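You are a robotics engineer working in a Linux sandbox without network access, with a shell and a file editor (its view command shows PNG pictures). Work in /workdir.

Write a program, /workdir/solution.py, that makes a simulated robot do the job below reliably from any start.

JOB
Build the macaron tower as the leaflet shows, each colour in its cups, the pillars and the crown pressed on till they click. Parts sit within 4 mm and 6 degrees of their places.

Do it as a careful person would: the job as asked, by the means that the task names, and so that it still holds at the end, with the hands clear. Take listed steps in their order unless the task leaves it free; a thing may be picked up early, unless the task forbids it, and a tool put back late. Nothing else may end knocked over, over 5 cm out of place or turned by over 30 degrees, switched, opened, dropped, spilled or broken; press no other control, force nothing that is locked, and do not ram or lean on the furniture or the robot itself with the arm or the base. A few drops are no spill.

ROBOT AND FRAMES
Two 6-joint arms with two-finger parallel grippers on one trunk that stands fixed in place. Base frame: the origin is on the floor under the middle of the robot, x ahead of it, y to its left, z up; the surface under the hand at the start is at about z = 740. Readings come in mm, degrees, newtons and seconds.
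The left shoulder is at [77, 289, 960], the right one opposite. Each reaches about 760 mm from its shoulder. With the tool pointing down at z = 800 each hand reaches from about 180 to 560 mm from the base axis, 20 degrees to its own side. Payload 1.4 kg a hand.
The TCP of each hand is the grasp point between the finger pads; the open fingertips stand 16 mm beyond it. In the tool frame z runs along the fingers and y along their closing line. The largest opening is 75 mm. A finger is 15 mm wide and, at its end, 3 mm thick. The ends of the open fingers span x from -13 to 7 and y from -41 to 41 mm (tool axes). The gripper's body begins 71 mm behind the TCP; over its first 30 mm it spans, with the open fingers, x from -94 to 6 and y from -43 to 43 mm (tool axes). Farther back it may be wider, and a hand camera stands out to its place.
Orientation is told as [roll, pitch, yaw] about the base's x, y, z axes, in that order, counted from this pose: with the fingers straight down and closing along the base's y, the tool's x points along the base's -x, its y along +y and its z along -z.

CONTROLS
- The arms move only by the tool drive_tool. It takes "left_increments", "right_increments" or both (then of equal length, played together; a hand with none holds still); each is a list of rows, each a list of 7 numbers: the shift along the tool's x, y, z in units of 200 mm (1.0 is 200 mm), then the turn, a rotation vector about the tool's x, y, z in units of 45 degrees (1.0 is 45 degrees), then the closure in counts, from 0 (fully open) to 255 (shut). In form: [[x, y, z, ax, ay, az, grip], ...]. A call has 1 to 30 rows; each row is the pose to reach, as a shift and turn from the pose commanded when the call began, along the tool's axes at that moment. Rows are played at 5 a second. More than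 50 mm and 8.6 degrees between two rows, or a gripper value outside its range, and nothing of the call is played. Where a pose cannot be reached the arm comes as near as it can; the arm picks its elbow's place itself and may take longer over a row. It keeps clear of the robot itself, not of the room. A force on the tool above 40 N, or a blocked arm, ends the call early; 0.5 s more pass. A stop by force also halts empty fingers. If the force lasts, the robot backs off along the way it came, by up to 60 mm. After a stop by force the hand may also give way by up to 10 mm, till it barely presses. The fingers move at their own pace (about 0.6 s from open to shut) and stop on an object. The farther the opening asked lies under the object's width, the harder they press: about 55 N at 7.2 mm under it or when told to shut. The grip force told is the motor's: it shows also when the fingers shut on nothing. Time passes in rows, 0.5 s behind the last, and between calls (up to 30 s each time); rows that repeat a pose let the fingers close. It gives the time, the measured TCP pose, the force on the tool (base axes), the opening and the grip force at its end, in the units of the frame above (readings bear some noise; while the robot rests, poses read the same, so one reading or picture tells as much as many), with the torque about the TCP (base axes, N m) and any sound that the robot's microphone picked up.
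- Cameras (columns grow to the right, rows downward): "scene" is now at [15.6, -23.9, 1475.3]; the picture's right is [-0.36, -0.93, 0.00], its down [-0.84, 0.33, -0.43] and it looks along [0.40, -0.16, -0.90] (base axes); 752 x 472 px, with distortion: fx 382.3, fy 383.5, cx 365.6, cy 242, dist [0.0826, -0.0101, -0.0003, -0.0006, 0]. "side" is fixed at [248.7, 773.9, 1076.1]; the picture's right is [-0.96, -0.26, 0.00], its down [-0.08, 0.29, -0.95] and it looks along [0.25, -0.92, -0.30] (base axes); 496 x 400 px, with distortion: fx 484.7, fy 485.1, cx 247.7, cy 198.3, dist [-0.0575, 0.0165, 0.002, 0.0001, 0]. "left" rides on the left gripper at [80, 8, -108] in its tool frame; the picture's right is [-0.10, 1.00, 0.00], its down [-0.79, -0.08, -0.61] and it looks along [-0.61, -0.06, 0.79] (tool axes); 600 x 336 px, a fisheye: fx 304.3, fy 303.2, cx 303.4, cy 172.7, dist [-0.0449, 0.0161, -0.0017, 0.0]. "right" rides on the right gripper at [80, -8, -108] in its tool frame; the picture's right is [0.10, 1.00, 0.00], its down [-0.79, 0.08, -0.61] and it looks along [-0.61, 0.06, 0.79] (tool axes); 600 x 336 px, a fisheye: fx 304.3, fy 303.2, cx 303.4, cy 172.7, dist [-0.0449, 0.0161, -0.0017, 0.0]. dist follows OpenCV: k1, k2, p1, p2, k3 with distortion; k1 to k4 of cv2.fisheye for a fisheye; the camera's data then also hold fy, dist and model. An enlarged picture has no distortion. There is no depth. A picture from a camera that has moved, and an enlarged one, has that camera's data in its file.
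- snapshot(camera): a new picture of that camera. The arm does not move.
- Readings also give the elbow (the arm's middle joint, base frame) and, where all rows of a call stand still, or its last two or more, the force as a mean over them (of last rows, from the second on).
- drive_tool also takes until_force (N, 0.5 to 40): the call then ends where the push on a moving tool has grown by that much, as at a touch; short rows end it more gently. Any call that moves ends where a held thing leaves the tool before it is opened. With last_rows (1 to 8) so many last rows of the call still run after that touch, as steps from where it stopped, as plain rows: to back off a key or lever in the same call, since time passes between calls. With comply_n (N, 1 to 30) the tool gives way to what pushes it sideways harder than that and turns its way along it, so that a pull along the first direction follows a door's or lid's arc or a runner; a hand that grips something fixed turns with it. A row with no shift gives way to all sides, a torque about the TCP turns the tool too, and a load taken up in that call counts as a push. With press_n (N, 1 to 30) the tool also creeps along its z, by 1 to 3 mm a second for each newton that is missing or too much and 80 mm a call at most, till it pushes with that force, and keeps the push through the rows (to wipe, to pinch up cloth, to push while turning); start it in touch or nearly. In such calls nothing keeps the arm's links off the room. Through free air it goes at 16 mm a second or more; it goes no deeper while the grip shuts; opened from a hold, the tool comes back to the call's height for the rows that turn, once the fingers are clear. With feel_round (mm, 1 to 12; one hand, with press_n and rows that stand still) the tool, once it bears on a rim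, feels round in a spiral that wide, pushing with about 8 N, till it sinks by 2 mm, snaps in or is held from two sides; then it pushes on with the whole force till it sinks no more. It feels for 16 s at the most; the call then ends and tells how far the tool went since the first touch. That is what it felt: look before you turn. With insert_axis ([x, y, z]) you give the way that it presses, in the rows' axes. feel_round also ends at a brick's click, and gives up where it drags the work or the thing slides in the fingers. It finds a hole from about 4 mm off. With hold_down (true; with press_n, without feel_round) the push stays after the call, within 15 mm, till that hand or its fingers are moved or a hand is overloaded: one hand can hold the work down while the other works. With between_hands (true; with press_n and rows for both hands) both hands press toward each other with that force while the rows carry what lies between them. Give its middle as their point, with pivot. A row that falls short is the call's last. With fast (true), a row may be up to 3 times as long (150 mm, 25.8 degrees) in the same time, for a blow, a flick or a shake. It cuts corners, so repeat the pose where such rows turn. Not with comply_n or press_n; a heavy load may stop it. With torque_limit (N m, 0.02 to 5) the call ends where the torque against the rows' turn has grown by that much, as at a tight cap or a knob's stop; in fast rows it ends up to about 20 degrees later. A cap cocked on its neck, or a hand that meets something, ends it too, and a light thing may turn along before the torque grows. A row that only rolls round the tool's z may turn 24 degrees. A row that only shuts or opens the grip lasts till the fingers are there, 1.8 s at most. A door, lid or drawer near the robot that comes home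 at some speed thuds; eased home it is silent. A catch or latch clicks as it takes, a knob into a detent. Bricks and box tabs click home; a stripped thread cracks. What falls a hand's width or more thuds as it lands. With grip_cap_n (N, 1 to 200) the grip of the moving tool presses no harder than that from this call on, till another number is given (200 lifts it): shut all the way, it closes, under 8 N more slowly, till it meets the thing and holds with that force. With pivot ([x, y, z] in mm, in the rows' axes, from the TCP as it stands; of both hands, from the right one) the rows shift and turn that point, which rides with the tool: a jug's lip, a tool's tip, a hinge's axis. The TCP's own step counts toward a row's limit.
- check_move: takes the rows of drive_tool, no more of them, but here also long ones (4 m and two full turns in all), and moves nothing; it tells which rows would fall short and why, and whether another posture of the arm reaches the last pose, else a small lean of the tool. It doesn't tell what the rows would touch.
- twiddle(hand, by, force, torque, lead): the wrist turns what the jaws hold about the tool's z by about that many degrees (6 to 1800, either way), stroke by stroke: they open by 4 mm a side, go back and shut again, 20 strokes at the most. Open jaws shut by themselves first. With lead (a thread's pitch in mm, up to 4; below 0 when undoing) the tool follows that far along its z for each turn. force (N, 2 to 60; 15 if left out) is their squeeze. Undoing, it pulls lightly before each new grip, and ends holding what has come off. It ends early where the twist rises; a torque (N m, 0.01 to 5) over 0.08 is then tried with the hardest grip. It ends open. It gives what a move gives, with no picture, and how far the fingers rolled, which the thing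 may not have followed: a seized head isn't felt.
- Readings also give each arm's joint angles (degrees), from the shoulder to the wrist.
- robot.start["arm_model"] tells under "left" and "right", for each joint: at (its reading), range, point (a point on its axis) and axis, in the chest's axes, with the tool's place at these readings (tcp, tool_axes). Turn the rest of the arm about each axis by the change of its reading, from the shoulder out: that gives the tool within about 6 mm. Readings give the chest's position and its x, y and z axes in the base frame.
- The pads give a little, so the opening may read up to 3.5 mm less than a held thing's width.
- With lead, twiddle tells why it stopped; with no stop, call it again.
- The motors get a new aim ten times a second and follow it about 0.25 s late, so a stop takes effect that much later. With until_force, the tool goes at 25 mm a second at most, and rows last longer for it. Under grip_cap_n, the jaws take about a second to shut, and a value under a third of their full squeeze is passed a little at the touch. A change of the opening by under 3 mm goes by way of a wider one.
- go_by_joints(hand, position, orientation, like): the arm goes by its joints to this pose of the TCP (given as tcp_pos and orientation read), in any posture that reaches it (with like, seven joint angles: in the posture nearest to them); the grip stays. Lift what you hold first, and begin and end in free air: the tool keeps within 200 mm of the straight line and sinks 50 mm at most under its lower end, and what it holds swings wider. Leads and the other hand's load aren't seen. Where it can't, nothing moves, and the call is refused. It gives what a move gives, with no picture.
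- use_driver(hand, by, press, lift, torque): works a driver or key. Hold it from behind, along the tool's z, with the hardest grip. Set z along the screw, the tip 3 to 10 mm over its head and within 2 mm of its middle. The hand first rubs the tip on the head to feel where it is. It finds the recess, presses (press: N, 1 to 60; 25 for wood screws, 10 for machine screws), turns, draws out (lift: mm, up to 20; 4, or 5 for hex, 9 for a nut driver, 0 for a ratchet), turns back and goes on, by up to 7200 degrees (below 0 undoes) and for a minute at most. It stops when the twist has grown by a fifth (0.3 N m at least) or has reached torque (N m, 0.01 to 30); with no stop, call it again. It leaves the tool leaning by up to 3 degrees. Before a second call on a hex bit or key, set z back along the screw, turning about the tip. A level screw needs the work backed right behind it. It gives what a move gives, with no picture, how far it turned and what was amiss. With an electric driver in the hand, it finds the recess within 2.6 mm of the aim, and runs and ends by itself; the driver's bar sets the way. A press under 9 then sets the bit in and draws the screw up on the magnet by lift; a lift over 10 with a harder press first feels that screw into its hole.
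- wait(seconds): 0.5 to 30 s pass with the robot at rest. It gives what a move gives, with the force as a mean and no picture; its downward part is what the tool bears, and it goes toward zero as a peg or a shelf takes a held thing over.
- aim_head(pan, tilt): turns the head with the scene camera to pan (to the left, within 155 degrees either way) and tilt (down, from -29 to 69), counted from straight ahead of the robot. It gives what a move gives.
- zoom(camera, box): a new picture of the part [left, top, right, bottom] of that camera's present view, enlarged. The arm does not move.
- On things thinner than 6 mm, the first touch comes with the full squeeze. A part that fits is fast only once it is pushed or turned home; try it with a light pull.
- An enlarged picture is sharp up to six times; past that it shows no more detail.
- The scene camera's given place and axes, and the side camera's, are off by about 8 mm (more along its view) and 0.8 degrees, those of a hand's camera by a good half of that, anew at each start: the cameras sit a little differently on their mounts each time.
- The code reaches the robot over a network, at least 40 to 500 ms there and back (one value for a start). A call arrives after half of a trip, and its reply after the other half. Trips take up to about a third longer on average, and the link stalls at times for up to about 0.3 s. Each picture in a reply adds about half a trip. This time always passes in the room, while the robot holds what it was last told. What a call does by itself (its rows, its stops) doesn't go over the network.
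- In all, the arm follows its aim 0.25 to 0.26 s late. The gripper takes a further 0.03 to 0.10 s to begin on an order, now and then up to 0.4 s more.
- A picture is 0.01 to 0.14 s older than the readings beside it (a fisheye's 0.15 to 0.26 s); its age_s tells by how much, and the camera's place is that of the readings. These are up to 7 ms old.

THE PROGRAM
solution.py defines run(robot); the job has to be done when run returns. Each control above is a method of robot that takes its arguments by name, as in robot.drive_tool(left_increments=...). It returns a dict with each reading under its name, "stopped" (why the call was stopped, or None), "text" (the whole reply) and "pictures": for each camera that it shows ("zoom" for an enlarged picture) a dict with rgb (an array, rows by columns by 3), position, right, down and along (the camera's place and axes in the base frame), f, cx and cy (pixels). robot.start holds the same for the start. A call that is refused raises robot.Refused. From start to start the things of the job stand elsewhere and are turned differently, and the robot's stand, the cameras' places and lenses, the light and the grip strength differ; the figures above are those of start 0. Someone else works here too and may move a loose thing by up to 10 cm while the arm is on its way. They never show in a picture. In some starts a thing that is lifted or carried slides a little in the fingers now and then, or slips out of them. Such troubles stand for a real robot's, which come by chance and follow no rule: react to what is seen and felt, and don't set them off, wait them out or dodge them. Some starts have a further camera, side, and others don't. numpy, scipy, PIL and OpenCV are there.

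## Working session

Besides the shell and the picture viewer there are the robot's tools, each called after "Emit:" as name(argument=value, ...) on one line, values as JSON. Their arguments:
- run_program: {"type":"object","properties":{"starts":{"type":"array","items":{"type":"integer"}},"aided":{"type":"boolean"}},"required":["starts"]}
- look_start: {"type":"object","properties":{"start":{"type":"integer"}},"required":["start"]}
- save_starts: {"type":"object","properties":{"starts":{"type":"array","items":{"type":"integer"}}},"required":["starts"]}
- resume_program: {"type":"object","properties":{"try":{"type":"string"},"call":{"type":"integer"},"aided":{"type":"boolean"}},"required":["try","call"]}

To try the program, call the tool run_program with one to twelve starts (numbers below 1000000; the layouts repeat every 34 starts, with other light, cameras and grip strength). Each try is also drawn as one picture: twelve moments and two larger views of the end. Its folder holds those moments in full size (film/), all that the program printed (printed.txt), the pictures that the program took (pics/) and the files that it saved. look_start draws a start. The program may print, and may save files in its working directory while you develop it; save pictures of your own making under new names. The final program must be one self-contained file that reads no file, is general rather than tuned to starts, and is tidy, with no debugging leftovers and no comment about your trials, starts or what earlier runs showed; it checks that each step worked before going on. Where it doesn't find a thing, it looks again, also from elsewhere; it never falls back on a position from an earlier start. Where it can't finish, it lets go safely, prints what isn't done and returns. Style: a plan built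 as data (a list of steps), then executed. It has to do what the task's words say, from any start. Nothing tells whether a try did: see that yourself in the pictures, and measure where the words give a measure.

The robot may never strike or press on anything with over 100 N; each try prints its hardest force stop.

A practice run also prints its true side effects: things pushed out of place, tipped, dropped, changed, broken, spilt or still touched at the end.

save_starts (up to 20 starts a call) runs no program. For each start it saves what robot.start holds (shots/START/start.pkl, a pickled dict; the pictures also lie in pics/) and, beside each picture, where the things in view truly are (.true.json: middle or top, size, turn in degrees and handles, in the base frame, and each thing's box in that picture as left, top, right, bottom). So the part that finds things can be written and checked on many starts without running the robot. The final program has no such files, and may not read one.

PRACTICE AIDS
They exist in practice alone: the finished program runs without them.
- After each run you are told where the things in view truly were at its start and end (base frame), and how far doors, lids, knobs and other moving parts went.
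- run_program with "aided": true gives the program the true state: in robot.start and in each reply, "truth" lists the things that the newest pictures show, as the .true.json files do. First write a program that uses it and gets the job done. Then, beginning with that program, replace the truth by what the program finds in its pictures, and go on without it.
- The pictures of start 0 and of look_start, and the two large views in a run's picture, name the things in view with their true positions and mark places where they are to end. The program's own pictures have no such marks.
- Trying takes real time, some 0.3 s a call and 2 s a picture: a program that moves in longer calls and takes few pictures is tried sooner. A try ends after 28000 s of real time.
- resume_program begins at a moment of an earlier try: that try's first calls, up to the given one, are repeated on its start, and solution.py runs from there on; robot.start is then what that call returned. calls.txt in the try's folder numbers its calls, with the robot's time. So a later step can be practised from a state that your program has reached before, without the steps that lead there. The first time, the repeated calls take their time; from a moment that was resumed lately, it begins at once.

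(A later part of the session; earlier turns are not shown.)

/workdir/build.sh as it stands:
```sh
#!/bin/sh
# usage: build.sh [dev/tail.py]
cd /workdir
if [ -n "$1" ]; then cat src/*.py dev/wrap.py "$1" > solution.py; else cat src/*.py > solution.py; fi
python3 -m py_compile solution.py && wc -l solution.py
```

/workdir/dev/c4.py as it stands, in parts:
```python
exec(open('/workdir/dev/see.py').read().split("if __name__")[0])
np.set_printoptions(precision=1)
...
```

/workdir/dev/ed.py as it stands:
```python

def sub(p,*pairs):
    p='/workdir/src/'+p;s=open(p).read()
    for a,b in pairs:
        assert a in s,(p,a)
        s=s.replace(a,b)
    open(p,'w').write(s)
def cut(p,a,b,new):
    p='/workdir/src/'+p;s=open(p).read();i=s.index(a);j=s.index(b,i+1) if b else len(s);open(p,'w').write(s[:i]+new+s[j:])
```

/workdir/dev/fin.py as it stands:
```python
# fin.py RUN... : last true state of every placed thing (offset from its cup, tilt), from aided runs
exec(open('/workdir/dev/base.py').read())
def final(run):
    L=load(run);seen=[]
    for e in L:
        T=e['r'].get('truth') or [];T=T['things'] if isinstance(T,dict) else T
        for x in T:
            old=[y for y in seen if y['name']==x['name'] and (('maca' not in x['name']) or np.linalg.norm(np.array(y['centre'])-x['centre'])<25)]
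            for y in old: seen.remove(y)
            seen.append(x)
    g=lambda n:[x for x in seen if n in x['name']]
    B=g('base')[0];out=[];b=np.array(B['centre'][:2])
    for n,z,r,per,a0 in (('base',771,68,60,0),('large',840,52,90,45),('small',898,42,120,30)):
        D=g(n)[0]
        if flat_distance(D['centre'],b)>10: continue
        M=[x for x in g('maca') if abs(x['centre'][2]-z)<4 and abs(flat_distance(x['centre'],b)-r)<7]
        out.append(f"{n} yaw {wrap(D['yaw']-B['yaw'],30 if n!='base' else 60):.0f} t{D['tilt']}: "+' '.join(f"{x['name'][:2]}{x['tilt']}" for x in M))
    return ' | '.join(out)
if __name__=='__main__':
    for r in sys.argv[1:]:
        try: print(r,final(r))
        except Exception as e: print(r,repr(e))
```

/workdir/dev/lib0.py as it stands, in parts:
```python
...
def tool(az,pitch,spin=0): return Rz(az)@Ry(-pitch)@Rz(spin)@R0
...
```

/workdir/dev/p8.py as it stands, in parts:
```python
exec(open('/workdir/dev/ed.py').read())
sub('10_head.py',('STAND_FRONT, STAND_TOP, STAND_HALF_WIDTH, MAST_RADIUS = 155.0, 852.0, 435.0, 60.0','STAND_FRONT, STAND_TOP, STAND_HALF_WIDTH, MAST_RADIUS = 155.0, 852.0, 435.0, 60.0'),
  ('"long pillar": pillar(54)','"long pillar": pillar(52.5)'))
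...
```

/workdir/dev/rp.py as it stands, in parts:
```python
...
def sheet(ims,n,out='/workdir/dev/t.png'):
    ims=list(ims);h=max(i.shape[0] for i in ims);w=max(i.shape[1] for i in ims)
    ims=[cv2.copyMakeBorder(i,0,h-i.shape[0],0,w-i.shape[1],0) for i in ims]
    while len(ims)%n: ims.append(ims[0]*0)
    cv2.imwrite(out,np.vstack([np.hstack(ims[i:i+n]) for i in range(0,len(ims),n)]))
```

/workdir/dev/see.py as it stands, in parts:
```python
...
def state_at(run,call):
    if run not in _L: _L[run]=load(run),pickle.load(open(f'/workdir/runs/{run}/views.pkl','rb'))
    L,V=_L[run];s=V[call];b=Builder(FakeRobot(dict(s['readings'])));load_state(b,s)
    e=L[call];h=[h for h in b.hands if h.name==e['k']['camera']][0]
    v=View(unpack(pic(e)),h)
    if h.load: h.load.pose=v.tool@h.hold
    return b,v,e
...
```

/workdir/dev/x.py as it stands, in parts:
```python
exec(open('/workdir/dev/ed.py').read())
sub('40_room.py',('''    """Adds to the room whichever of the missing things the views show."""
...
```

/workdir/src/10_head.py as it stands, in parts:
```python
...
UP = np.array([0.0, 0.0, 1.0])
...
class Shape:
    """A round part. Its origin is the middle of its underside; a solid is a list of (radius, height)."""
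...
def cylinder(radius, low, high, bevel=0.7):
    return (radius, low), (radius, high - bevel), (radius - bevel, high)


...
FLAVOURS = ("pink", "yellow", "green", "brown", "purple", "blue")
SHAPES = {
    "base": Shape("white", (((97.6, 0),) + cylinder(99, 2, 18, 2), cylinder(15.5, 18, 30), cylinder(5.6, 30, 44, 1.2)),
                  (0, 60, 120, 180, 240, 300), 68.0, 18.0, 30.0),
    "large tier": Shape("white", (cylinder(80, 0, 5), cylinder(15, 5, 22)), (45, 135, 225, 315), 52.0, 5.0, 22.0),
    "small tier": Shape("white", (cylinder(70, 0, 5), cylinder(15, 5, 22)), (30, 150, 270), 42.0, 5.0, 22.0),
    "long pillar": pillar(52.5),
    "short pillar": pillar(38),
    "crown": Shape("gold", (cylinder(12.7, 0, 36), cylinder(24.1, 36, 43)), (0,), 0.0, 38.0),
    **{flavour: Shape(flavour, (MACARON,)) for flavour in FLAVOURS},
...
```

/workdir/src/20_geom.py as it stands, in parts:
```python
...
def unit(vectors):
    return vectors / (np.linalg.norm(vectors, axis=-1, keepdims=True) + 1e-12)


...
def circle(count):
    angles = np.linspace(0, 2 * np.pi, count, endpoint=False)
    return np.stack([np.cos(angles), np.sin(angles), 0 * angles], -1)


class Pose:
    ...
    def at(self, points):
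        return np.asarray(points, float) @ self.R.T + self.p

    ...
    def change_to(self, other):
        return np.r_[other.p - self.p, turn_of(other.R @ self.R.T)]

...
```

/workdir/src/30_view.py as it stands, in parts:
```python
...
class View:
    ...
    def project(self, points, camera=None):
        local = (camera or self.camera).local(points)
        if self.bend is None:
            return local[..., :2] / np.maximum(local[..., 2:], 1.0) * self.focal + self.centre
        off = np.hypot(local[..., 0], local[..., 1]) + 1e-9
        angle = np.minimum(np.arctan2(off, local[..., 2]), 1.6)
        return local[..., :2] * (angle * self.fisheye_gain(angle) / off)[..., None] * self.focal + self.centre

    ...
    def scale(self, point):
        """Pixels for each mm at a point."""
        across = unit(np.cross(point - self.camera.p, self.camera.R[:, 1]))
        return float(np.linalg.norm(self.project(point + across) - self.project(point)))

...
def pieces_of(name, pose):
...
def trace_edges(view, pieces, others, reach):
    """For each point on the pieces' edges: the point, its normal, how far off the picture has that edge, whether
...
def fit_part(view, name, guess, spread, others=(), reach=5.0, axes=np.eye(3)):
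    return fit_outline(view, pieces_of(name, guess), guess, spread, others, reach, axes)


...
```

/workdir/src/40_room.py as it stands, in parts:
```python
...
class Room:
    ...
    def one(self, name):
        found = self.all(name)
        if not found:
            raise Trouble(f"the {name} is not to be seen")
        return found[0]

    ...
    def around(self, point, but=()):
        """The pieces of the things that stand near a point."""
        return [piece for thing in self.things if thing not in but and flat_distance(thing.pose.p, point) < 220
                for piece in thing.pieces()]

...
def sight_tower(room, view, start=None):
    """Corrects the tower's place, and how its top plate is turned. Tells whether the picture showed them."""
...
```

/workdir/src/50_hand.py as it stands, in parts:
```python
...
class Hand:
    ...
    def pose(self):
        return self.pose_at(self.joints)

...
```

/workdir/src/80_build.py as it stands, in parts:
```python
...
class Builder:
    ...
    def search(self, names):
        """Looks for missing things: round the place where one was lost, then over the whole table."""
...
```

View /workdir/dev/t.png

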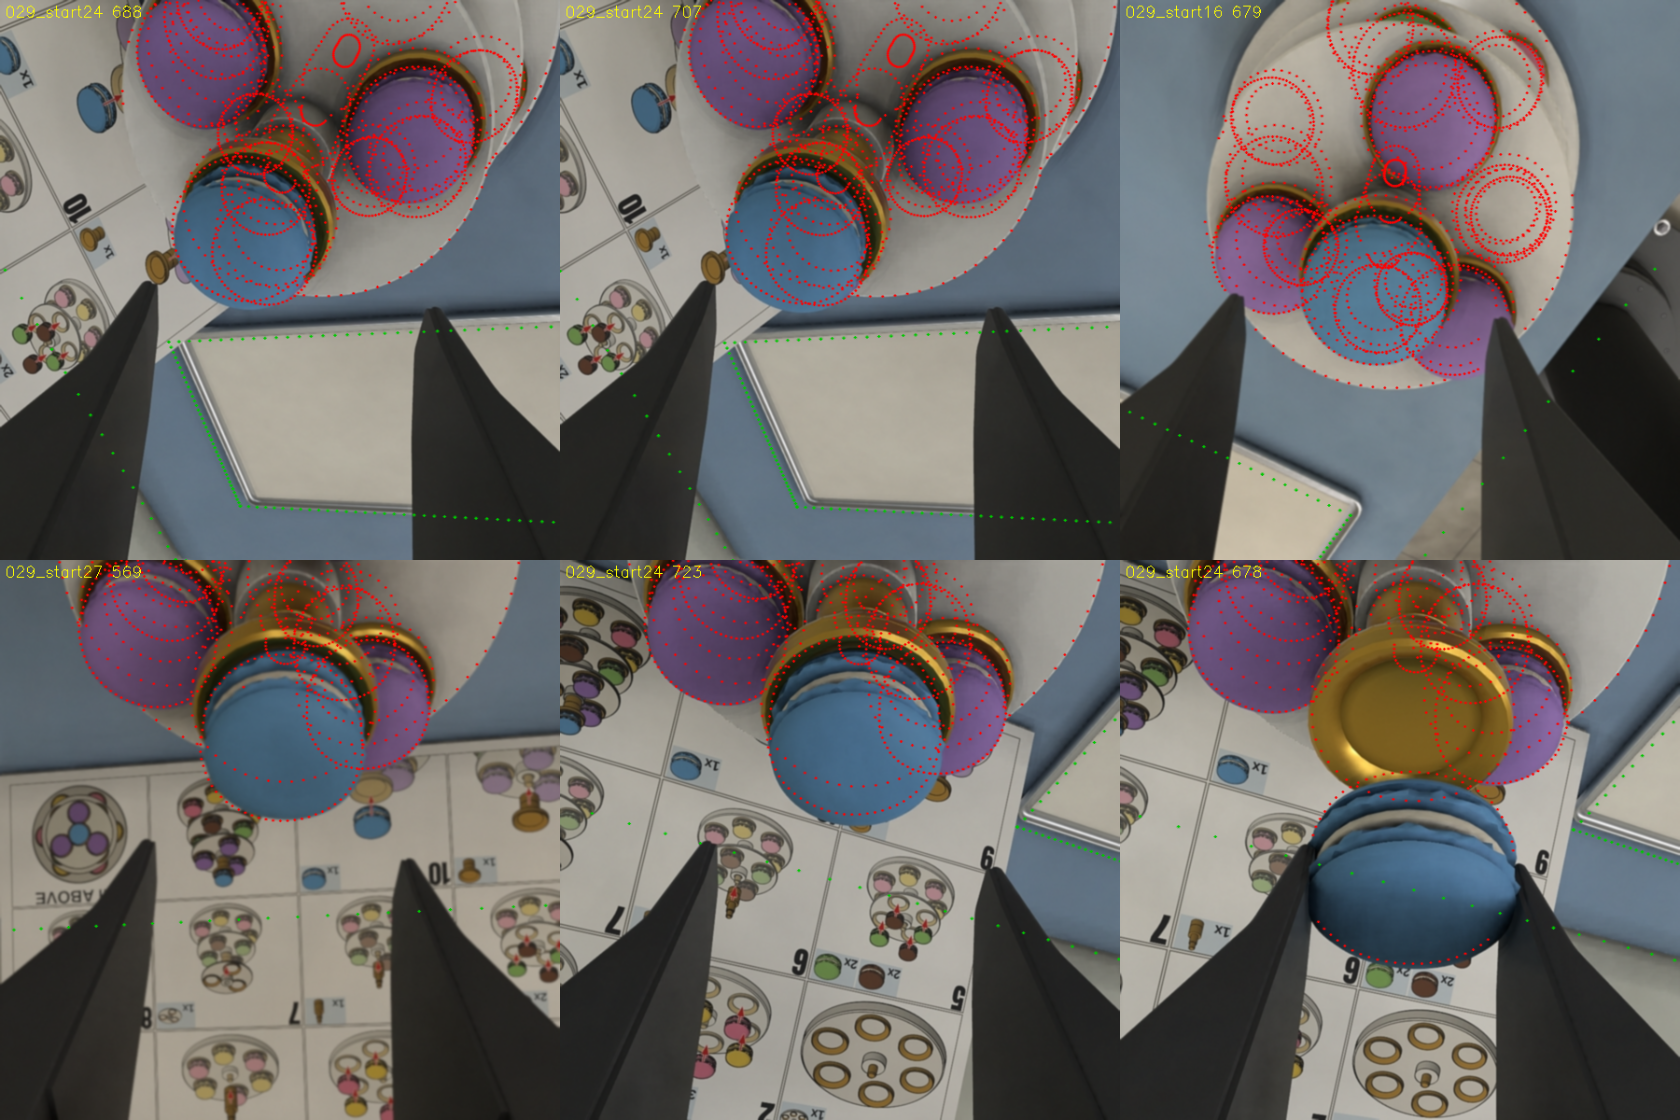

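```bash
cd /workdir && cat > dev/g3.py <<'E'
import sys;sys.argv=['x']
exec(open('/workdir/dev/see.py').read())
import re,collections
D=collections.defaultdict(list)
for f in glob.glob('/workdir/runs/029*/notes.txt'):
    name=None
    for l in open(f):
        m=re.search(r' take ([a-z ]+) \[',l)
        if m: name=m.group(1)
        m=re.search(r' load \[(.*)\]',l)
        if m: D['mac' if name in FLAVOURS else name].append([float(x) for x in m.group(1).split()])
for k,v in D.items(): print(k,len(v),np.median(v,0))
ims=[]
for run,c in (('029_start24',678),('029_start16',672),('029_start27',562)):
    b,v,e=state_at(run,c);cr=b.room.one('crown');sight_tower(b.room,state_at(run,c-1)[1]) if 0 else 0
    f=fit_part(v,'crown',cr.pose,[3,3,.01,.1,.1,1],b.room.around(cr.pose.p,[cr]),4.0);print(cr.pose.change_to(f.pose),f.share,f.count,v.camera.p-cr.pose.p)
    P=f.pose;k=3;u0=v.project(P.at([0,0,38]));x0,y0=(u0-[125,125]).astype(int)
    im=cv2.resize(v.rgb[max(y0,0):y0+250,x0:x0+250,::-1].clip(0,255).astype('u1'),None,fx=k,fy=k,interpolation=cv2.INTER_CUBIC)
    for r,z,col in((17.3,38,(0,0,255)),(17.3,41,(255,0,0)),(24.1,36,(0,255,0)),(23.4,43,(255,0,255)),(12.7,0,(0,0,0))):
        for u in (v.project(P.at(circle(60)*r+UP*z))-[x0,max(y0,0)]+.5)*k-.5: cv2.circle(im,(int(u[0]*8),int(u[1]*8)),10,col,-1,cv2.LINE_AA,3)
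    ims.append(cv2.resize(im,(660,660)))
sheet(ims,3)
E
python3 dev/g3.py
```

```text
mac 128 [-0.3  0.  -1.   0.  -0.1  0. ]
long pillar 7 [ 0.8  0.  -1.2 -0.1  0.8  0. ]
large tier 7 [ 0.1 -0.3 -0.3  0.1  0.2 -0.1]
short pillar 4 [-0.4  -0.1  -1.45 -0.05  0.25  0.  ]
small tier 8 [-0.6 -0.3 -0.6  0.2 -0.4 -0.1]
crown 3 [-0.6  0.  -2.   0.1 -0.2 -0.2]
[ 0.93 -0.2   0.    0.    0.01 -0.  ] 0.85 34 [-95.98 -36.86 168.44]
[ 0.77 -0.94  0.    0.    0.   -0.01] 1.0 22 [ 23.24 -53.78 221.72]
[ 0.89 -0.89  0.   -0.   -0.   -0.  ] 0.9512195121951219 39 [-112.25   15.49  176.06]
```

View /workdir/dev/t.png

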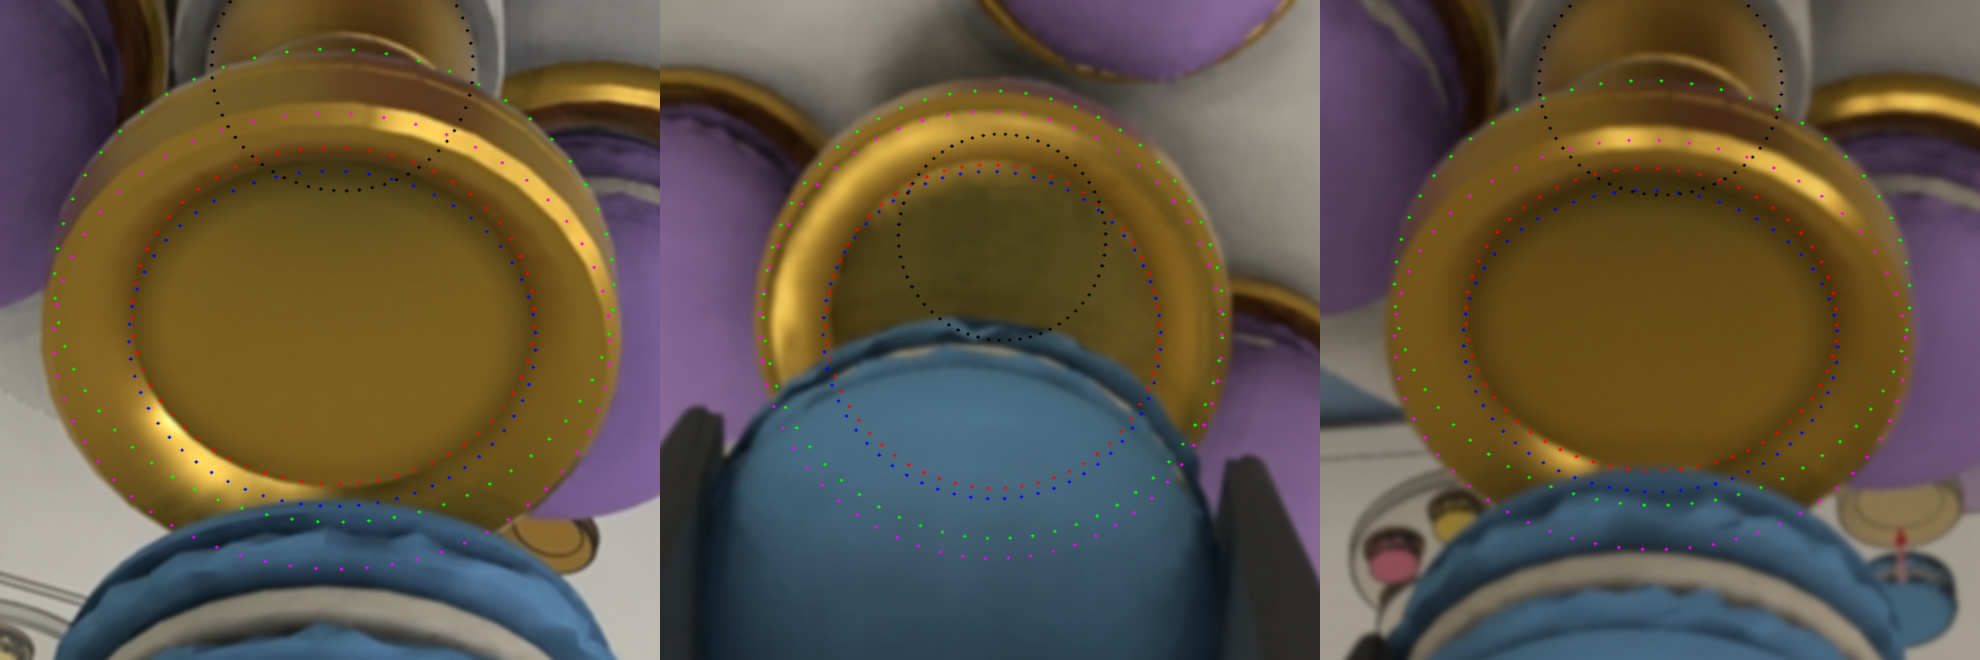

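```bash
cd /workdir && cat > dev/g4.py <<'E'
import sys;sys.argv=['x']
exec(open('/workdir/dev/see.py').read())
V=[state_at(run,c) for run,c in (('029_start24',678),('029_start16',672),('029_start27',562),('029_start24',697),('029_start24',716))]
W=[state_at(run,c) for run,c in (('029_start24',655),('029_start16',634),('029_start27',546))]
for sol in ((24.1,36,43,.7),(24.6,36,45,1.4),(24.8,37,45,1.5),(25,37,45,2),(25,36,45,2),(24.8,38,45,1.5)):
    SHAPES['crown']=Shape("gold",(cylinder(12.7,0,sol[1]),cylinder(*sol)),(0,),0.,40.)
    out=[]
    for b,v,e in V:
        cr=b.room.one('crown');f=fit_part(v,'crown',cr.pose,[3,3,.01,.1,.1,1],b.room.around(cr.pose.p,[cr]),4.0)
        d=unit((cr.pose.p-v.camera.p)*[1,1,0]);pts,N,o,vis,sh,_=trace_edges(v,pieces_of('crown',f.pose)[1:],b.room.around(cr.pose.p,[cr])+pieces_of('crown',f.pose)[:1],6.)
        out.append('%5.1f/%4.1f'%((f.pose.p-cr.pose.p)@d,np.median(o[sh])/v.scale(cr.pose.p)))
    for b,v,e in W:
        cr=v.hand.load;f=fit_part(v,'crown',cr.pose,[1.5,.5,1.5,.5,2,1],b.room.around(cr.pose.p,[cr]),3.,v.tool.R)
        out.append('%s %d'%(((f.pose.p-cr.pose.p)@v.tool.R).round(1),f.count))
    print(sol,*out)
E
python3 dev/g4.py; grep -h -A8 "take crown" runs/02*/notes.txt | grep held
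```

```text
(24.1, 36, 43, 0.7)   0.8/ 0.3  -1.2/ 0.1   1.0/ 0.1   0.2/ 0.5  -0.6/ 0.2 [-1.  -0.  -2.1] 43 [-0.1  0.2 -2. ] 30 [-0.6 -0.4 -1.5] 43
(24.6, 36, 45, 1.4)   0.7/-0.4  -0.6/ 0.0   1.1/-0.7   0.2/-0.3  -0.6/-0.5 [-1.6  0.2  1. ] 41 [-0.9  0.2  1. ] 31 [-1.2 -0.3  1.5] 46
(24.8, 37, 45, 1.5)   0.8/-0.6  -0.5/ 0.0   1.2/-0.8   0.2/-0.4  -0.6/-0.7 [-1.6  0.1  1. ] 43 [-0.9  0.2  1.1] 31 [-1.3 -0.3  1.5] 46
(25, 37, 45, 2)   0.8/-0.7  -0.3/-0.0   1.1/-1.0   0.2/-0.5  -0.6/-0.6 [-1.6  0.1  0.7] 44 [-1.   0.2  1. ] 30 [-1.2 -0.3  1.2] 46
(25, 36, 45, 2)   0.7/-0.8  -0.1/-0.0   1.1/-1.1   0.2/-0.6  -0.7/-0.9 [-1.5  0.1  0.8] 43 [-1.   0.2  1.2] 30 [-1.1 -0.3  1.3] 46
(24.8, 38, 45, 1.5)   0.8/-0.6  -0.7/-0.0   1.0/-0.8   0.1/-0.4  -0.7/-0.6 [-1.6  0.1  0.9] 43 [-0.8  0.2  0.8] 30 [-1.2 -0.3  1.4] 45
[430]   held w 47.4 off [ 0.6 -0.2  0.5]
[427]   held w 47.6 off [-0.7  0.3 -0.9]
[441]   held w 47.0 off [-0.5  0.1 -0. ]
[484]   held w 47.4 off [-1.1  0.1 -1.4]
[631]   held w 47.6 off [-0.4  0.4 -4.5]
[652]   held w 47.1 off [ 1.9 -0.4 -2.1]
[543]   held w 47.4 off [ 1.3 -0.9  2.1]
```

```bash
cd /workdir && python3 - <<'E'
exec(open('/workdir/dev/ed.py').read())
sub('10_head.py',('cylinder(24.1, 36, 43)), (0,), 0.0, 38.0)','cylinder(24.3, 36, 44, 1)), (0,), 0.0, 39.5)'))
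E
./build.sh dev/full.py && cat dev/cfg.py dev/more.py
```

```text
2104 solution.py
```

Emit:
run_program(starts=[11,21,23,29,12,6,3,5], aided=true)

```text
start 11: the program ran to its end; ended at 1426 s after 688 calls; force stops 0; side effects: none; picture: runs/030_start11/film.png
truly, at the start (base frame, mm): tower base middle [484.0, -179.0, 762.0], turned -91.0 degrees; large tier middle [439.0, -603.0, 751.0], turned -91.0 degrees; small tier middle [719.0, -622.0, 751.0], turned 35.0 degrees; pink display macaron middle [387.0, 185.0, 757.0], turned 55.0 degrees; yellow display macaron middle [495.0, 5.0, 757.0], turned 0.0 degrees; pink display macaron middle [335.0, 63.0, 755.0], turned 168.0 degrees; yellow display macaron middle [404.0, 98.0, 757.0], turned -82.0 degrees; pink display macaron middle [600.0, 28.0, 757.0], turned 38.0 degrees; yellow display macaron middle [586.0, 257.0, 753.0], turned 13.0 degrees; green display macaron middle [542.0, 98.0, 757.0], turned 22.0 degrees; brown display macaron middle [778.0, 177.0, 753.0], turned -12.0 degrees; green display macaron middle [753.0, 109.0, 753.0], turned -120.0 degrees; brown display macaron middle [666.0, 30.0, 757.0], turned 99.0 degrees; purple display macaron middle [417.0, 265.0, 753.0], turned -153.0 degrees; purple display macaron middle [499.0, 267.0, 753.0], turned -155.0 degrees; purple display macaron middle [604.0, 116.0, 757.0], turned 0.0 degrees
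truly, at the end (base frame, mm): tower base middle [484.0, -178.0, 762.0], turned -91.0 degrees; large tier middle [484.0, -178.0, 833.0], turned 89.0 degrees; small tier middle [484.0, -178.0, 891.0], turned 28.0 degrees; pink display macaron middle [544.0, -144.0, 771.0], turned 39.0 degrees; yellow display macaron middle [543.0, -214.0, 771.0], turned -13.0 degrees; pink display macaron middle [484.0, -247.0, 771.0], turned 154.0 degrees; yellow display macaron middle [485.0, -111.0, 771.0], turned -99.0 degrees; pink display macaron middle [426.0, -144.0, 771.0], turned 38.0 degrees; yellow display macaron middle [425.0, -212.0, 771.0], turned 178.0 degrees; green display macaron middle [520.0, -216.0, 840.0], turned -21.0 degrees; brown display macaron middle [447.0, -215.0, 840.0], turned -57.0 degrees; green display macaron middle [448.0, -141.0, 840.0], turned 74.0 degrees; brown display macaron middle [522.0, -142.0, 840.0], turned 54.0 degrees; purple display macaron middle [504.0, -216.0, 898.0], turned -30.0 degrees; purple display macaron middle [507.0, -142.0, 898.0], turned 85.0 degrees; purple display macaron middle [441.0, -177.0, 898.0], turned -60.0 degrees
calls 689 wall 2681 in robot 2487

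start 21: the program ran to its end; ended at 1166 s after 616 calls; force stops 0; side effects: none; picture: runs/030_start21/film.png
truly, at the start (base frame, mm): tower base middle [430.0, -259.0, 762.0], turned -89.0 degrees; large tier middle [407.0, -661.0, 751.0], turned -170.0 degrees; small tier middle [623.0, -664.0, 751.0], turned -146.0 degrees; pink display macaron middle [367.0, 108.0, 757.0], turned 145.0 degrees; yellow display macaron middle [495.0, 221.0, 753.0], turned 114.0 degrees; pink display macaron middle [569.0, 197.0, 753.0], turned 109.0 degrees; yellow display macaron middle [351.0, -22.0, 757.0], turned -90.0 degrees; pink display macaron middle [353.0, 39.0, 757.0], turned -112.0 degrees; yellow display macaron middle [617.0, 110.0, 757.0], turned 3.0 degrees; green display macaron middle [285.0, 135.0, 755.0], turned 168.0 degrees; brown display macaron middle [730.0, -18.0, 753.0], turned -100.0 degrees; green display macaron middle [729.0, 153.0, 753.0], turned -125.0 degrees; brown display macaron middle [435.0, 115.0, 757.0], turned -106.0 degrees; purple display macaron middle [320.0, -92.0, 753.0], turned 62.0 degrees; purple display macaron middle [521.0, 49.0, 757.0], turned -157.0 degrees; purple display macaron middle [463.0, -112.0, 753.0], turned 174.0 degrees
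truly, at the end (base frame, mm): tower base middle [430.0, -259.0, 762.0], turned -89.0 degrees; large tier middle [430.0, -259.0, 833.0], turned 180.0 degrees; small tier middle [430.0, -259.0, 891.0], turned -92.0 degrees; pink display macaron middle [489.0, -224.0, 771.0], turned 11.0 degrees; yellow display macaron middle [429.0, -191.0, 771.0], turned 70.0 degrees; pink display macaron middle [371.0, -226.0, 771.0], turned 65.0 degrees; yellow display macaron middle [490.0, -292.0, 771.0], turned -45.0 degrees; pink display macaron middle [431.0, -327.0, 771.0], turned -141.0 degrees; yellow display macaron middle [372.0, -294.0, 771.0], turned -38.0 degrees; green display macaron middle [467.0, -296.0, 840.0], turned 172.0 degrees; brown display macaron middle [393.0, -296.0, 840.0], turned -131.0 degrees; green display macaron middle [394.0, -222.0, 840.0], turned 131.0 degrees; brown display macaron middle [467.0, -223.0, 840.0], turned -148.0 degrees; purple display macaron middle [453.0, -223.0, 898.0], turned 77.0 degrees; purple display macaron middle [387.0, -258.0, 898.0], turned 171.0 degrees; purple display macaron middle [450.0, -297.0, 898.0], turned 98.0 degrees
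calls 617 wall 2195 in robot 2021

start 23: the program ran to its end; ended at 506 s after 208 calls; force stops 0; side effects: none; picture: runs/030_start23/film.png
truly, at the start (base frame, mm): tower base middle [375.0, -214.0, 762.0], turned 172.0 degrees; large tier middle [401.0, -583.0, 751.0], turned -91.0 degrees; small tier middle [587.0, -649.0, 751.0], turned -173.0 degrees; pink display macaron middle [547.0, -131.0, 753.0], turned -134.0 degrees; yellow display macaron middle [484.0, 134.0, 757.0], turned -169.0 degrees; pink display macaron middle [593.0, 211.0, 753.0], turned 48.0 degrees; yellow display macaron middle [355.0, 60.0, 757.0], turned -153.0 degrees; pink display macaron middle [734.0, -33.0, 753.0], turned -38.0 degrees; yellow display macaron middle [734.0, 116.0, 753.0], turned -123.0 degrees; green display macaron middle [634.0, 63.0, 757.0], turned 16.0 degrees; brown display macaron middle [550.0, 124.0, 757.0], turned -18.0 degrees; green display macaron middle [634.0, 133.0, 757.0], turned -95.0 degrees; brown display macaron middle [310.0, 202.0, 753.0], turned 14.0 degrees; purple display macaron middle [400.0, 200.0, 753.0], turned -96.0 degrees; purple display macaron middle [503.0, -38.0, 757.0], turned -33.0 degrees; purple display macaron middle [534.0, -237.0, 753.0], turned -14.0 degrees
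truly, at the end (base frame, mm): tower base middle [375.0, -214.0, 762.0], turned 172.0 degrees; large tier middle [401.0, -583.0, 751.0], turned -91.0 degrees; small tier middle [587.0, -649.0, 751.0], turned -173.0 degrees; pink display macaron middle [401.0, -277.0, 771.0], turned 114.0 degrees; yellow display macaron middle [349.0, -151.0, 771.0], turned 155.0 degrees; pink display macaron middle [417.0, -161.0, 771.0], turned 9.0 degrees; yellow display macaron middle [442.0, -223.0, 771.0], turned 169.0 degrees; pink display macaron middle [734.0, -17.0, 753.0], turned -33.0 degrees; yellow display macaron middle [734.0, 116.0, 753.0], turned -123.0 degrees; green display macaron middle [379.0, -9.0, 757.0], turned 1.0 degrees; brown display macaron middle [550.0, 124.0, 757.0], turned -18.0 degrees; green display macaron middle [634.0, 133.0, 757.0], turned -95.0 degrees; brown display macaron middle [310.0, 202.0, 753.0], turned 14.0 degrees; purple display macaron middle [400.0, 200.0, 753.0], turned -96.0 degrees; purple display macaron middle [503.0, -38.0, 757.0], turned -33.0 degrees; purple display macaron middle [534.0, -237.0, 753.0], turned -14.0 degrees
EXC Trouble('the pink is out of reach')
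calls 209 wall 1202 in robot 883

start 29: the program ran to its end; ended at 1468 s after 664 calls; force stops 0; side effects: none; picture: runs/030_start29/film.png
truly, at the start (base frame, mm): tower base middle [521.0, -111.0, 762.0], turned -90.0 degrees; large tier middle [444.0, -404.0, 751.0], turned -84.0 degrees; small tier middle [673.0, -507.0, 751.0], turned 144.0 degrees; pink display macaron middle [368.0, 363.0, 753.0], turned 81.0 degrees; yellow display macaron middle [371.0, -206.0, 753.0], turned -85.0 degrees; pink display macaron middle [552.0, 27.0, 753.0], turned 85.0 degrees; yellow display macaron middle [493.0, 348.0, 753.0], turned 35.0 degrees; pink display macaron middle [775.0, 287.0, 753.0], turned 139.0 degrees; yellow display macaron middle [648.0, 179.0, 757.0], turned 60.0 degrees; green display macaron middle [781.0, 139.0, 753.0], turned -77.0 degrees; brown display macaron middle [380.0, -10.0, 753.0], turned -80.0 degrees; green display macaron middle [392.0, 196.0, 757.0], turned -34.0 degrees; brown display macaron middle [572.0, 159.0, 757.0], turned -14.0 degrees; purple display macaron middle [474.0, 32.0, 753.0], turned -112.0 degrees; purple display macaron middle [663.0, 284.0, 757.0], turned -157.0 degrees; purple display macaron middle [466.0, 177.0, 757.0], turned 70.0 degrees
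truly, at the end (base frame, mm): tower base middle [521.0, -111.0, 762.0], turned -90.0 degrees; large tier middle [521.0, -110.0, 833.0], turned 90.0 degrees; small tier middle [521.0, -111.0, 891.0], turned 127.0 degrees; pink display macaron middle [582.0, -76.0, 772.0], turned 3.0 degrees; yellow display macaron middle [580.0, -145.0, 771.0], turned -85.0 degrees; pink display macaron middle [521.0, -179.0, 771.0], turned 84.0 degrees; yellow display macaron middle [462.0, -146.0, 771.0], turned -21.0 degrees; pink display macaron middle [463.0, -77.0, 771.0], turned 88.0 degrees; yellow display macaron middle [522.0, -43.0, 771.0], turned 30.0 degrees; green display macaron middle [485.0, -74.0, 840.0], turned -32.0 degrees; brown display macaron middle [558.0, -74.0, 840.0], turned -95.0 degrees; green display macaron middle [558.0, -147.0, 840.0], turned -153.0 degrees; brown display macaron middle [485.0, -147.0, 840.0], turned 32.0 degrees; purple display macaron middle [526.0, -154.0, 898.0], turned -168.0 degrees; purple display macaron middle [482.0, -94.0, 898.0], turned 129.0 degrees; purple display macaron middle [556.0, -86.0, 898.0], turned -43.0 degrees
calls 665 wall 2547 in robot 2360

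start 12: the program ran to its end; ended at 1236 s after 595 calls; force stops 0; side effects: none; picture: runs/030_start12/film.png
truly, at the start (base frame, mm): tower base middle [460.0, -255.0, 762.0], turned -90.0 degrees; large tier middle [406.0, -595.0, 751.0], turned -100.0 degrees; small tier middle [683.0, -663.0, 751.0], turned 79.0 degrees; pink display macaron middle [457.0, 21.0, 757.0], turned 13.0 degrees; yellow display macaron middle [732.0, 106.0, 753.0], turned -17.0 degrees; pink display macaron middle [509.0, 207.0, 753.0], turned 72.0 degrees; yellow display macaron middle [605.0, 58.0, 757.0], turned 155.0 degrees; pink display macaron middle [398.0, 234.0, 753.0], turned 133.0 degrees; yellow display macaron middle [375.0, 116.0, 757.0], turned -179.0 degrees; green display macaron middle [320.0, -112.0, 753.0], turned 109.0 degrees; brown display macaron middle [481.0, -112.0, 753.0], turned 166.0 degrees; green display macaron middle [463.0, 121.0, 757.0], turned 93.0 degrees; brown display macaron middle [301.0, -206.0, 753.0], turned 162.0 degrees; purple display macaron middle [616.0, -29.0, 757.0], turned 37.0 degrees; purple display macaron middle [555.0, -116.0, 753.0], turned -11.0 degrees; purple display macaron middle [532.0, 72.0, 757.0], turned -96.0 degrees
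truly, at the end (base frame, mm): tower base middle [460.0, -255.0, 762.0], turned -90.0 degrees; large tier middle [460.0, -255.0, 833.0], turned -90.0 degrees; small tier middle [460.0, -255.0, 891.0], turned -90.0 degrees; pink display macaron middle [460.0, -323.0, 771.0], turned 92.0 degrees; yellow display macaron middle [401.0, -289.0, 771.0], turned -87.0 degrees; pink display macaron middle [401.0, -221.0, 771.0], turned 14.0 degrees; yellow display macaron middle [460.0, -187.0, 771.0], turned 128.0 degrees; pink display macaron middle [519.0, -221.0, 771.0], turned 105.0 degrees; yellow display macaron middle [519.0, -289.0, 771.0], turned 123.0 degrees; green display macaron middle [497.0, -292.0, 840.0], turned -8.0 degrees; brown display macaron middle [497.0, -218.0, 840.0], turned -164.0 degrees; green display macaron middle [423.0, -219.0, 840.0], turned 50.0 degrees; brown display macaron middle [423.0, -292.0, 840.0], turned 134.0 degrees; purple display macaron middle [417.0, -255.0, 898.0], turned 13.0 degrees; purple display macaron middle [482.0, -292.0, 898.0], turned -22.0 degrees; purple display macaron middle [481.0, -218.0, 898.0], turned -108.0 degrees
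calls 596 wall 2219 in robot 2039

start 6: the program ran to its end; ended at 1220 s after 616 calls; force stops 0; side effects: none; picture: runs/030_start6/film.png
truly, at the start (base frame, mm): tower base middle [510.0, -113.0, 762.0], turned -84.0 degrees; large tier middle [410.0, -415.0, 751.0], turned -180.0 degrees; small tier middle [631.0, -488.0, 751.0], turned 126.0 degrees; pink display macaron middle [690.0, 209.0, 757.0], turned 126.0 degrees; yellow display macaron middle [342.0, -238.0, 753.0], turned -136.0 degrees; pink display macaron middle [494.0, 247.0, 757.0], turned 57.0 degrees; yellow display macaron middle [476.0, 38.0, 753.0], turned 161.0 degrees; pink display macaron middle [598.0, 226.0, 757.0], turned 123.0 degrees; yellow display macaron middle [492.0, 354.0, 753.0], turned -152.0 degrees; green display macaron middle [692.0, 106.0, 757.0], turned -52.0 degrees; brown display macaron middle [771.0, 125.0, 753.0], turned -111.0 degrees; green display macaron middle [603.0, 327.0, 753.0], turned -23.0 degrees; brown display macaron middle [387.0, 365.0, 753.0], turned -70.0 degrees; purple display macaron middle [415.0, 157.0, 757.0], turned 154.0 degrees; purple display macaron middle [354.0, -109.0, 753.0], turned -133.0 degrees; purple display macaron middle [626.0, 140.0, 757.0], turned 17.0 degrees
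truly, at the end (base frame, mm): tower base middle [510.0, -113.0, 762.0], turned -84.0 degrees; large tier middle [510.0, -113.0, 833.0], turned 96.0 degrees; small tier middle [510.0, -113.0, 891.0], turned 157.0 degrees; pink display macaron middle [448.0, -85.0, 771.0], turned 75.0 degrees; yellow display macaron middle [503.0, -45.0, 771.0], turned -23.0 degrees; pink display macaron middle [517.0, -181.0, 771.0], turned -53.0 degrees; yellow display macaron middle [573.0, -140.0, 771.0], turned 140.0 degrees; pink display macaron middle [566.0, -72.0, 771.0], turned 177.0 degrees; yellow display macaron middle [456.0, -153.0, 771.0], turned 157.0 degrees; green display macaron middle [470.0, -81.0, 840.0], turned -27.0 degrees; brown display macaron middle [478.0, -154.0, 840.0], turned -143.0 degrees; green display macaron middle [551.0, -146.0, 840.0], turned 133.0 degrees; brown display macaron middle [543.0, -73.0, 840.0], turned 178.0 degrees; purple display macaron middle [468.0, -118.0, 898.0], turned 116.0 degrees; purple display macaron middle [536.0, -147.0, 898.0], turned -140.0 degrees; purple display macaron middle [527.0, -73.0, 898.0], turned -11.0 degrees
calls 617 wall 2345 in robot 2151

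start 3: the program ran to its end; ended at 900 s after 437 calls; force stops 0; side effects: none; picture: runs/030_start3/film.png
truly, at the start (base frame, mm): tower base middle [322.0, -184.0, 762.0], turned 133.0 degrees; large tier middle [305.0, -577.0, 751.0], turned -50.0 degrees; small tier middle [566.0, -597.0, 751.0], turned 27.0 degrees; pink display macaron middle [233.0, 259.0, 753.0], turned -158.0 degrees; yellow display macaron middle [236.0, 169.0, 757.0], turned 76.0 degrees; pink display macaron middle [390.0, 154.0, 757.0], turned -98.0 degrees; yellow display macaron middle [251.0, 28.0, 757.0], turned -90.0 degrees; pink display macaron middle [616.0, 163.0, 753.0], turned 94.0 degrees; yellow display macaron middle [402.0, 23.0, 757.0], turned -141.0 degrees; green display macaron middle [547.0, 257.0, 753.0], turned -37.0 degrees; brown display macaron middle [312.0, 276.0, 753.0], turned 134.0 degrees; green display macaron middle [640.0, 19.0, 753.0], turned 154.0 degrees; brown display macaron middle [499.0, 29.0, 757.0], turned 159.0 degrees; purple display macaron middle [251.0, 95.0, 757.0], turned -90.0 degrees; purple display macaron middle [314.0, 169.0, 757.0], turned 129.0 degrees; purple display macaron middle [534.0, 104.0, 757.0], turned -56.0 degrees
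truly, at the end (base frame, mm): tower base middle [322.0, -183.0, 762.0], turned 133.0 degrees; large tier middle [322.0, -184.0, 833.0], turned -17.0 degrees; small tier middle [323.0, -183.0, 891.0], turned 132.0 degrees; pink display macaron middle [275.0, -135.0, 771.0], turned -91.0 degrees; yellow display macaron middle [256.0, -198.0, 771.0], turned 15.0 degrees; pink display macaron middle [303.0, -248.0, 771.0], turned -116.0 degrees; yellow display macaron middle [342.0, -119.0, 771.0], turned -122.0 degrees; pink display macaron middle [389.0, -169.0, 771.0], turned 45.0 degrees; yellow display macaron middle [368.0, -233.0, 771.0], turned 141.0 degrees; green display macaron middle [346.0, -230.0, 840.0], turned -98.0 degrees; brown display macaron middle [276.0, -208.0, 840.0], turned 118.0 degrees; green display macaron middle [298.0, -138.0, 840.0], turned 138.0 degrees; brown display macaron middle [368.0, -160.0, 840.0], turned 127.0 degrees; purple display macaron middle [331.0, -225.0, 898.0], turned -167.0 degrees; purple display macaron middle [282.0, -170.0, 898.0], turned 67.0 degrees; purple display macaron middle [354.0, -155.0, 898.0], turned -130.0 degrees
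calls 438 wall 1840 in robot 1670

start 5: the program ran to its end; ended at 97 s after 46 calls; force stops 0; side effects: none; picture: runs/030_start5/film.png
truly, at the start (base frame, mm): tower base middle [421.0, -289.0, 762.0], turned -96.0 degrees; large tier middle [349.0, -557.0, 751.0], turned -73.0 degrees; small tier middle [581.0, -644.0, 751.0], turned 119.0 degrees; pink display macaron middle [231.0, 13.0, 753.0], turned 90.0 degrees; yellow display macaron middle [638.0, 200.0, 753.0], turned -32.0 degrees; pink display macaron middle [372.0, 64.0, 757.0], turned 145.0 degrees; yellow display macaron middle [345.0, -45.0, 757.0], turned -80.0 degrees; pink display macaron middle [574.0, 55.0, 757.0], turned -86.0 degrees; yellow display macaron middle [591.0, -29.0, 757.0], turned 107.0 degrees; green display macaron middle [557.0, 225.0, 753.0], turned 113.0 degrees; brown display macaron middle [495.0, -107.0, 753.0], turned -132.0 degrees; green display macaron middle [557.0, 114.0, 757.0], turned 82.0 degrees; brown display macaron middle [399.0, -130.0, 753.0], turned 98.0 degrees; purple display macaron middle [371.0, 218.0, 753.0], turned 52.0 degrees; purple display macaron middle [481.0, 112.0, 757.0], turned -8.0 degrees; purple display macaron middle [333.0, -114.0, 753.0], turned -81.0 degrees
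truly, at the end (base frame, mm): tower base middle [421.0, -289.0, 762.0], turned -96.0 degrees; large tier middle [349.0, -557.0, 751.0], turned -73.0 degrees; small tier middle [581.0, -644.0, 751.0], turned 119.0 degrees; pink display macaron middle [231.0, 13.0, 753.0], turned 90.0 degrees; yellow display macaron middle [638.0, 200.0, 753.0], turned -32.0 degrees; pink display macaron middle [372.0, 64.0, 757.0], turned 145.0 degrees; yellow display macaron middle [345.0, -45.0, 757.0], turned -80.0 degrees; pink display macaron middle [574.0, 55.0, 757.0], turned -86.0 degrees; yellow display macaron middle [591.0, -29.0, 757.0], turned 107.0 degrees; green display macaron middle [557.0, 225.0, 753.0], turned 113.0 degrees; brown display macaron middle [495.0, -107.0, 753.0], turned -132.0 degrees; green display macaron middle [557.0, 114.0, 757.0], turned 82.0 degrees; brown display macaron middle [399.0, -130.0, 753.0], turned 98.0 degrees; purple display macaron middle [371.0, 218.0, 753.0], turned 52.0 degrees; purple display macaron middle [481.0, 112.0, 757.0], turned -8.0 degrees; purple display macaron middle [333.0, -114.0, 753.0], turned -81.0 degrees
EXC TypeError("'NoneType' object is not subscriptable")
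calls 47 wall 314 in robot 186
```

```bash
cd /workdir && tail -22 runs/030_start5/notes.txt | cut -c1-200; echo; grep -E "DRAG|dragged|TROUBLE| take" runs/030_start23/notes.txt | cut -c1-150 | tail -20; python3 dev/fin.py 030_start11 030_start21 030_start29 030_start12 030_start6 030_start3; for s in 11 21 29 12 6 3; do echo == $s; grep -E "TROUBLE|UNTWIST|MOVED|FIND|SEARCH" runs/030_start$s/notes.txt | cut -c1-140; done
```

```text
  File "solution.py", line 1922, in fetch
    way = Planner(self.hands, thing).direct(goal)
          ~~~~~~~^^^^^^^^^^^^^^^^^^^
  File "solution.py", line 1551, in __init__
    self.starts = self.sites(thing.pose)
                  ~~~~~~~~~~^^^^^^^^^^^^
  File "solution.py", line 1554, in sites
    return [Site(hand, self.thing.name, pose, [Thing(self.thing.name, pose), *self.others]) for hand in self.hands]
            ~~~~^^^^^^^^^^^^^^^^^^^^^^^^^^^^^^^^^^^^^^^^^^^^^^^^^^^^^^^^^^^^^^^^^^^^^^^^^^^
  File "solution.py", line 1474, in __init__
    self.gaps = hand.gaps(spheres, things, hand.other.joints_for(hand.other.rest))
                ~~~~~~~~~^^^^^^^^^^^^^^^^^^^^^^^^^^^^^^^^^^^^^^^^^^^^^^^^^^^^^^^^^
  File "solution.py", line 1080, in gaps
    others = np.vstack(arm_spheres(self.other.name, other_joints, self.other.tool_spheres()))
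                       ~~~~~~~~~~~^^^^^^^^^^^^^^^^^^^^^^^^^^^^^^^^^^^^^^^^^^^^^^^^^^^^^^^^^^
  File "solution.py", line 261, in arm_spheres
    tool, (shoulder, elbow, knuckle, wrist), axes = chain(hand, q)
                                                    ~~~~~^^^^^^^^^
  File "solution.py", line 202, in chain
    plane = about_z(side * q[0])
                           ~^^^
TypeError: 'NoneType' object is not subscriptable

[83]  take pink [597.3 209.9 740.2] left lean 30 cost 7.3 -> [ 420.1 -162.6  763.7]
[101]  take yellow [489.1 134.6 743.7] left lean 20 cost 6.0 -> [ 351.  -152.6  761.1]
[123]   !! TROUBLE in attempt : the yellow macaron sits askew
[123]  take yellow [ 356.8 -154.1  761.5] right lean 0 cost 0.2 -> [ 352.7 -152.1  761.3]
[140]   !! TROUBLE in attempt : the yellow macaron sits askew
[140]  take yellow [ 354.7 -150.9  762.6] right lean 0 cost 0.1 -> [ 352.8 -152.3  762.6]
[156]  DRAG pink [737.  -37.3 738.1] right lean 57 cost 17.6 -> [733.3  -9.6 738.1]
[167]   dragged to [739.5 -19.6 738.3]
[167]  take green [639.6  60.  742.3] left lean 38 cost 10.3 -> [383.  -8. 744.]
[186]  DRAG pink [739.5 -19.6 738.3] left lean 68 cost 9.6 -> [743.2   8.2 738.3]
[197]   dragged to [739.7 -20.  736.8]
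[197]  DRAG pink [739.7 -20.  736.8] left lean 68 cost 16.8 -> [722.6 -42.2 736.8]
[206]   dragged to [741.8 -27.3 736.1]
[206]   !! TROUBLE in attempt : the pink is out of reach
[208]   !! TROUBLE in attempt : the pink is out of reach
[208]   !! TROUBLE in attempt : the pink is out of reach
[208]   !! TROUBLE in attempt : the pink is out of reach
[208]   !! TROUBLE in attempt : the pink is out of reach
[208]   !! TROUBLE in attempt : the pink is out of reach
[208]   !! TROUBLE in attempt : the pink is out of reach
030_start11 base yaw 0 t0: pi2 ye1 pi1 ye0 pi0 ye0 | large yaw 0 t0: gr0 br1 gr0 br0 | small yaw -1 t0: pu0 pu0 pu0
030_start21 base yaw 0 t0: pi0 ye0 pi0 ye0 pi0 ye0 | large yaw -1 t0: gr0 br0 gr0 br0 | small yaw -3 t0: pu0 pu0 pu0
030_start29 base yaw 0 t0: pi3 ye0 pi0 ye2 pi0 ye2 | large yaw 0 t0: gr0 br0 gr0 br0 | small yaw 7 t0: pu0 pu0 pu0
030_start12 base yaw 0 t0: pi0 ye0 pi0 ye0 pi0 ye0 | large yaw 0 t0: gr0 br0 gr0 br0 | small yaw 0 t0: pu0 pu0 pu0
030_start6 base yaw 0 t0: pi0 ye0 pi0 ye1 pi2 ye1 | large yaw 0 t0: gr0 br0 gr0 br0 | small yaw 1 t0: pu0 pu0 pu0
030_start3 base yaw 0 t0: pi2 ye0 pi0 ye0 pi2 ye0 | large yaw 0 t0: gr0 br0 gr0 br0 | small yaw -1 t0: pu0 pu0 pu0
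== 11
[105]   !! TROUBLE in attempt : the pink macaron sits askew
[164]   !! TROUBLE in attempt : the pink macaron sits askew
[446]   !! TROUBLE in sight_load : the brown does not show between the fingers
== 21
[196]   !! TROUBLE in attempt : the yellow macaron sits askew
== 29
[101]   MOVED pink [ 359.2 -175.   745.7] [ 353.3 -176.8  744.2]
[101]   !! TROUBLE in take : the pink has been moved
[117]   !! TROUBLE in attempt : the pink macaron sits askew
[136]   !! TROUBLE in attempt : the pink macaron sits askew
[157]   !! TROUBLE in attempt : the pink macaron sits askew
== 12
[50]   MOVED pink [462.   33.8 743.7] [506.4 -12.5 747.9]
[50]   !! TROUBLE in take : the pink has been moved
[224]   !! TROUBLE in take : something is under the left hand
== 6
[65]   MOVED blue [370.   73.1 741.8] [336.6  19.7 744.5]
[83]   !! TROUBLE in attempt : the pink macaron sits askew
[162]   !! TROUBLE in attempt : the pink macaron sits askew
[267]   !! TROUBLE in attempt : the yellow macaron sits askew
== 3
[414]   !! TROUBLE in take : the right hand finds no free way
[416]   !! TROUBLE in take : the right hand finds no free way
[418]   !! TROUBLE in take : the right hand finds no free way
```

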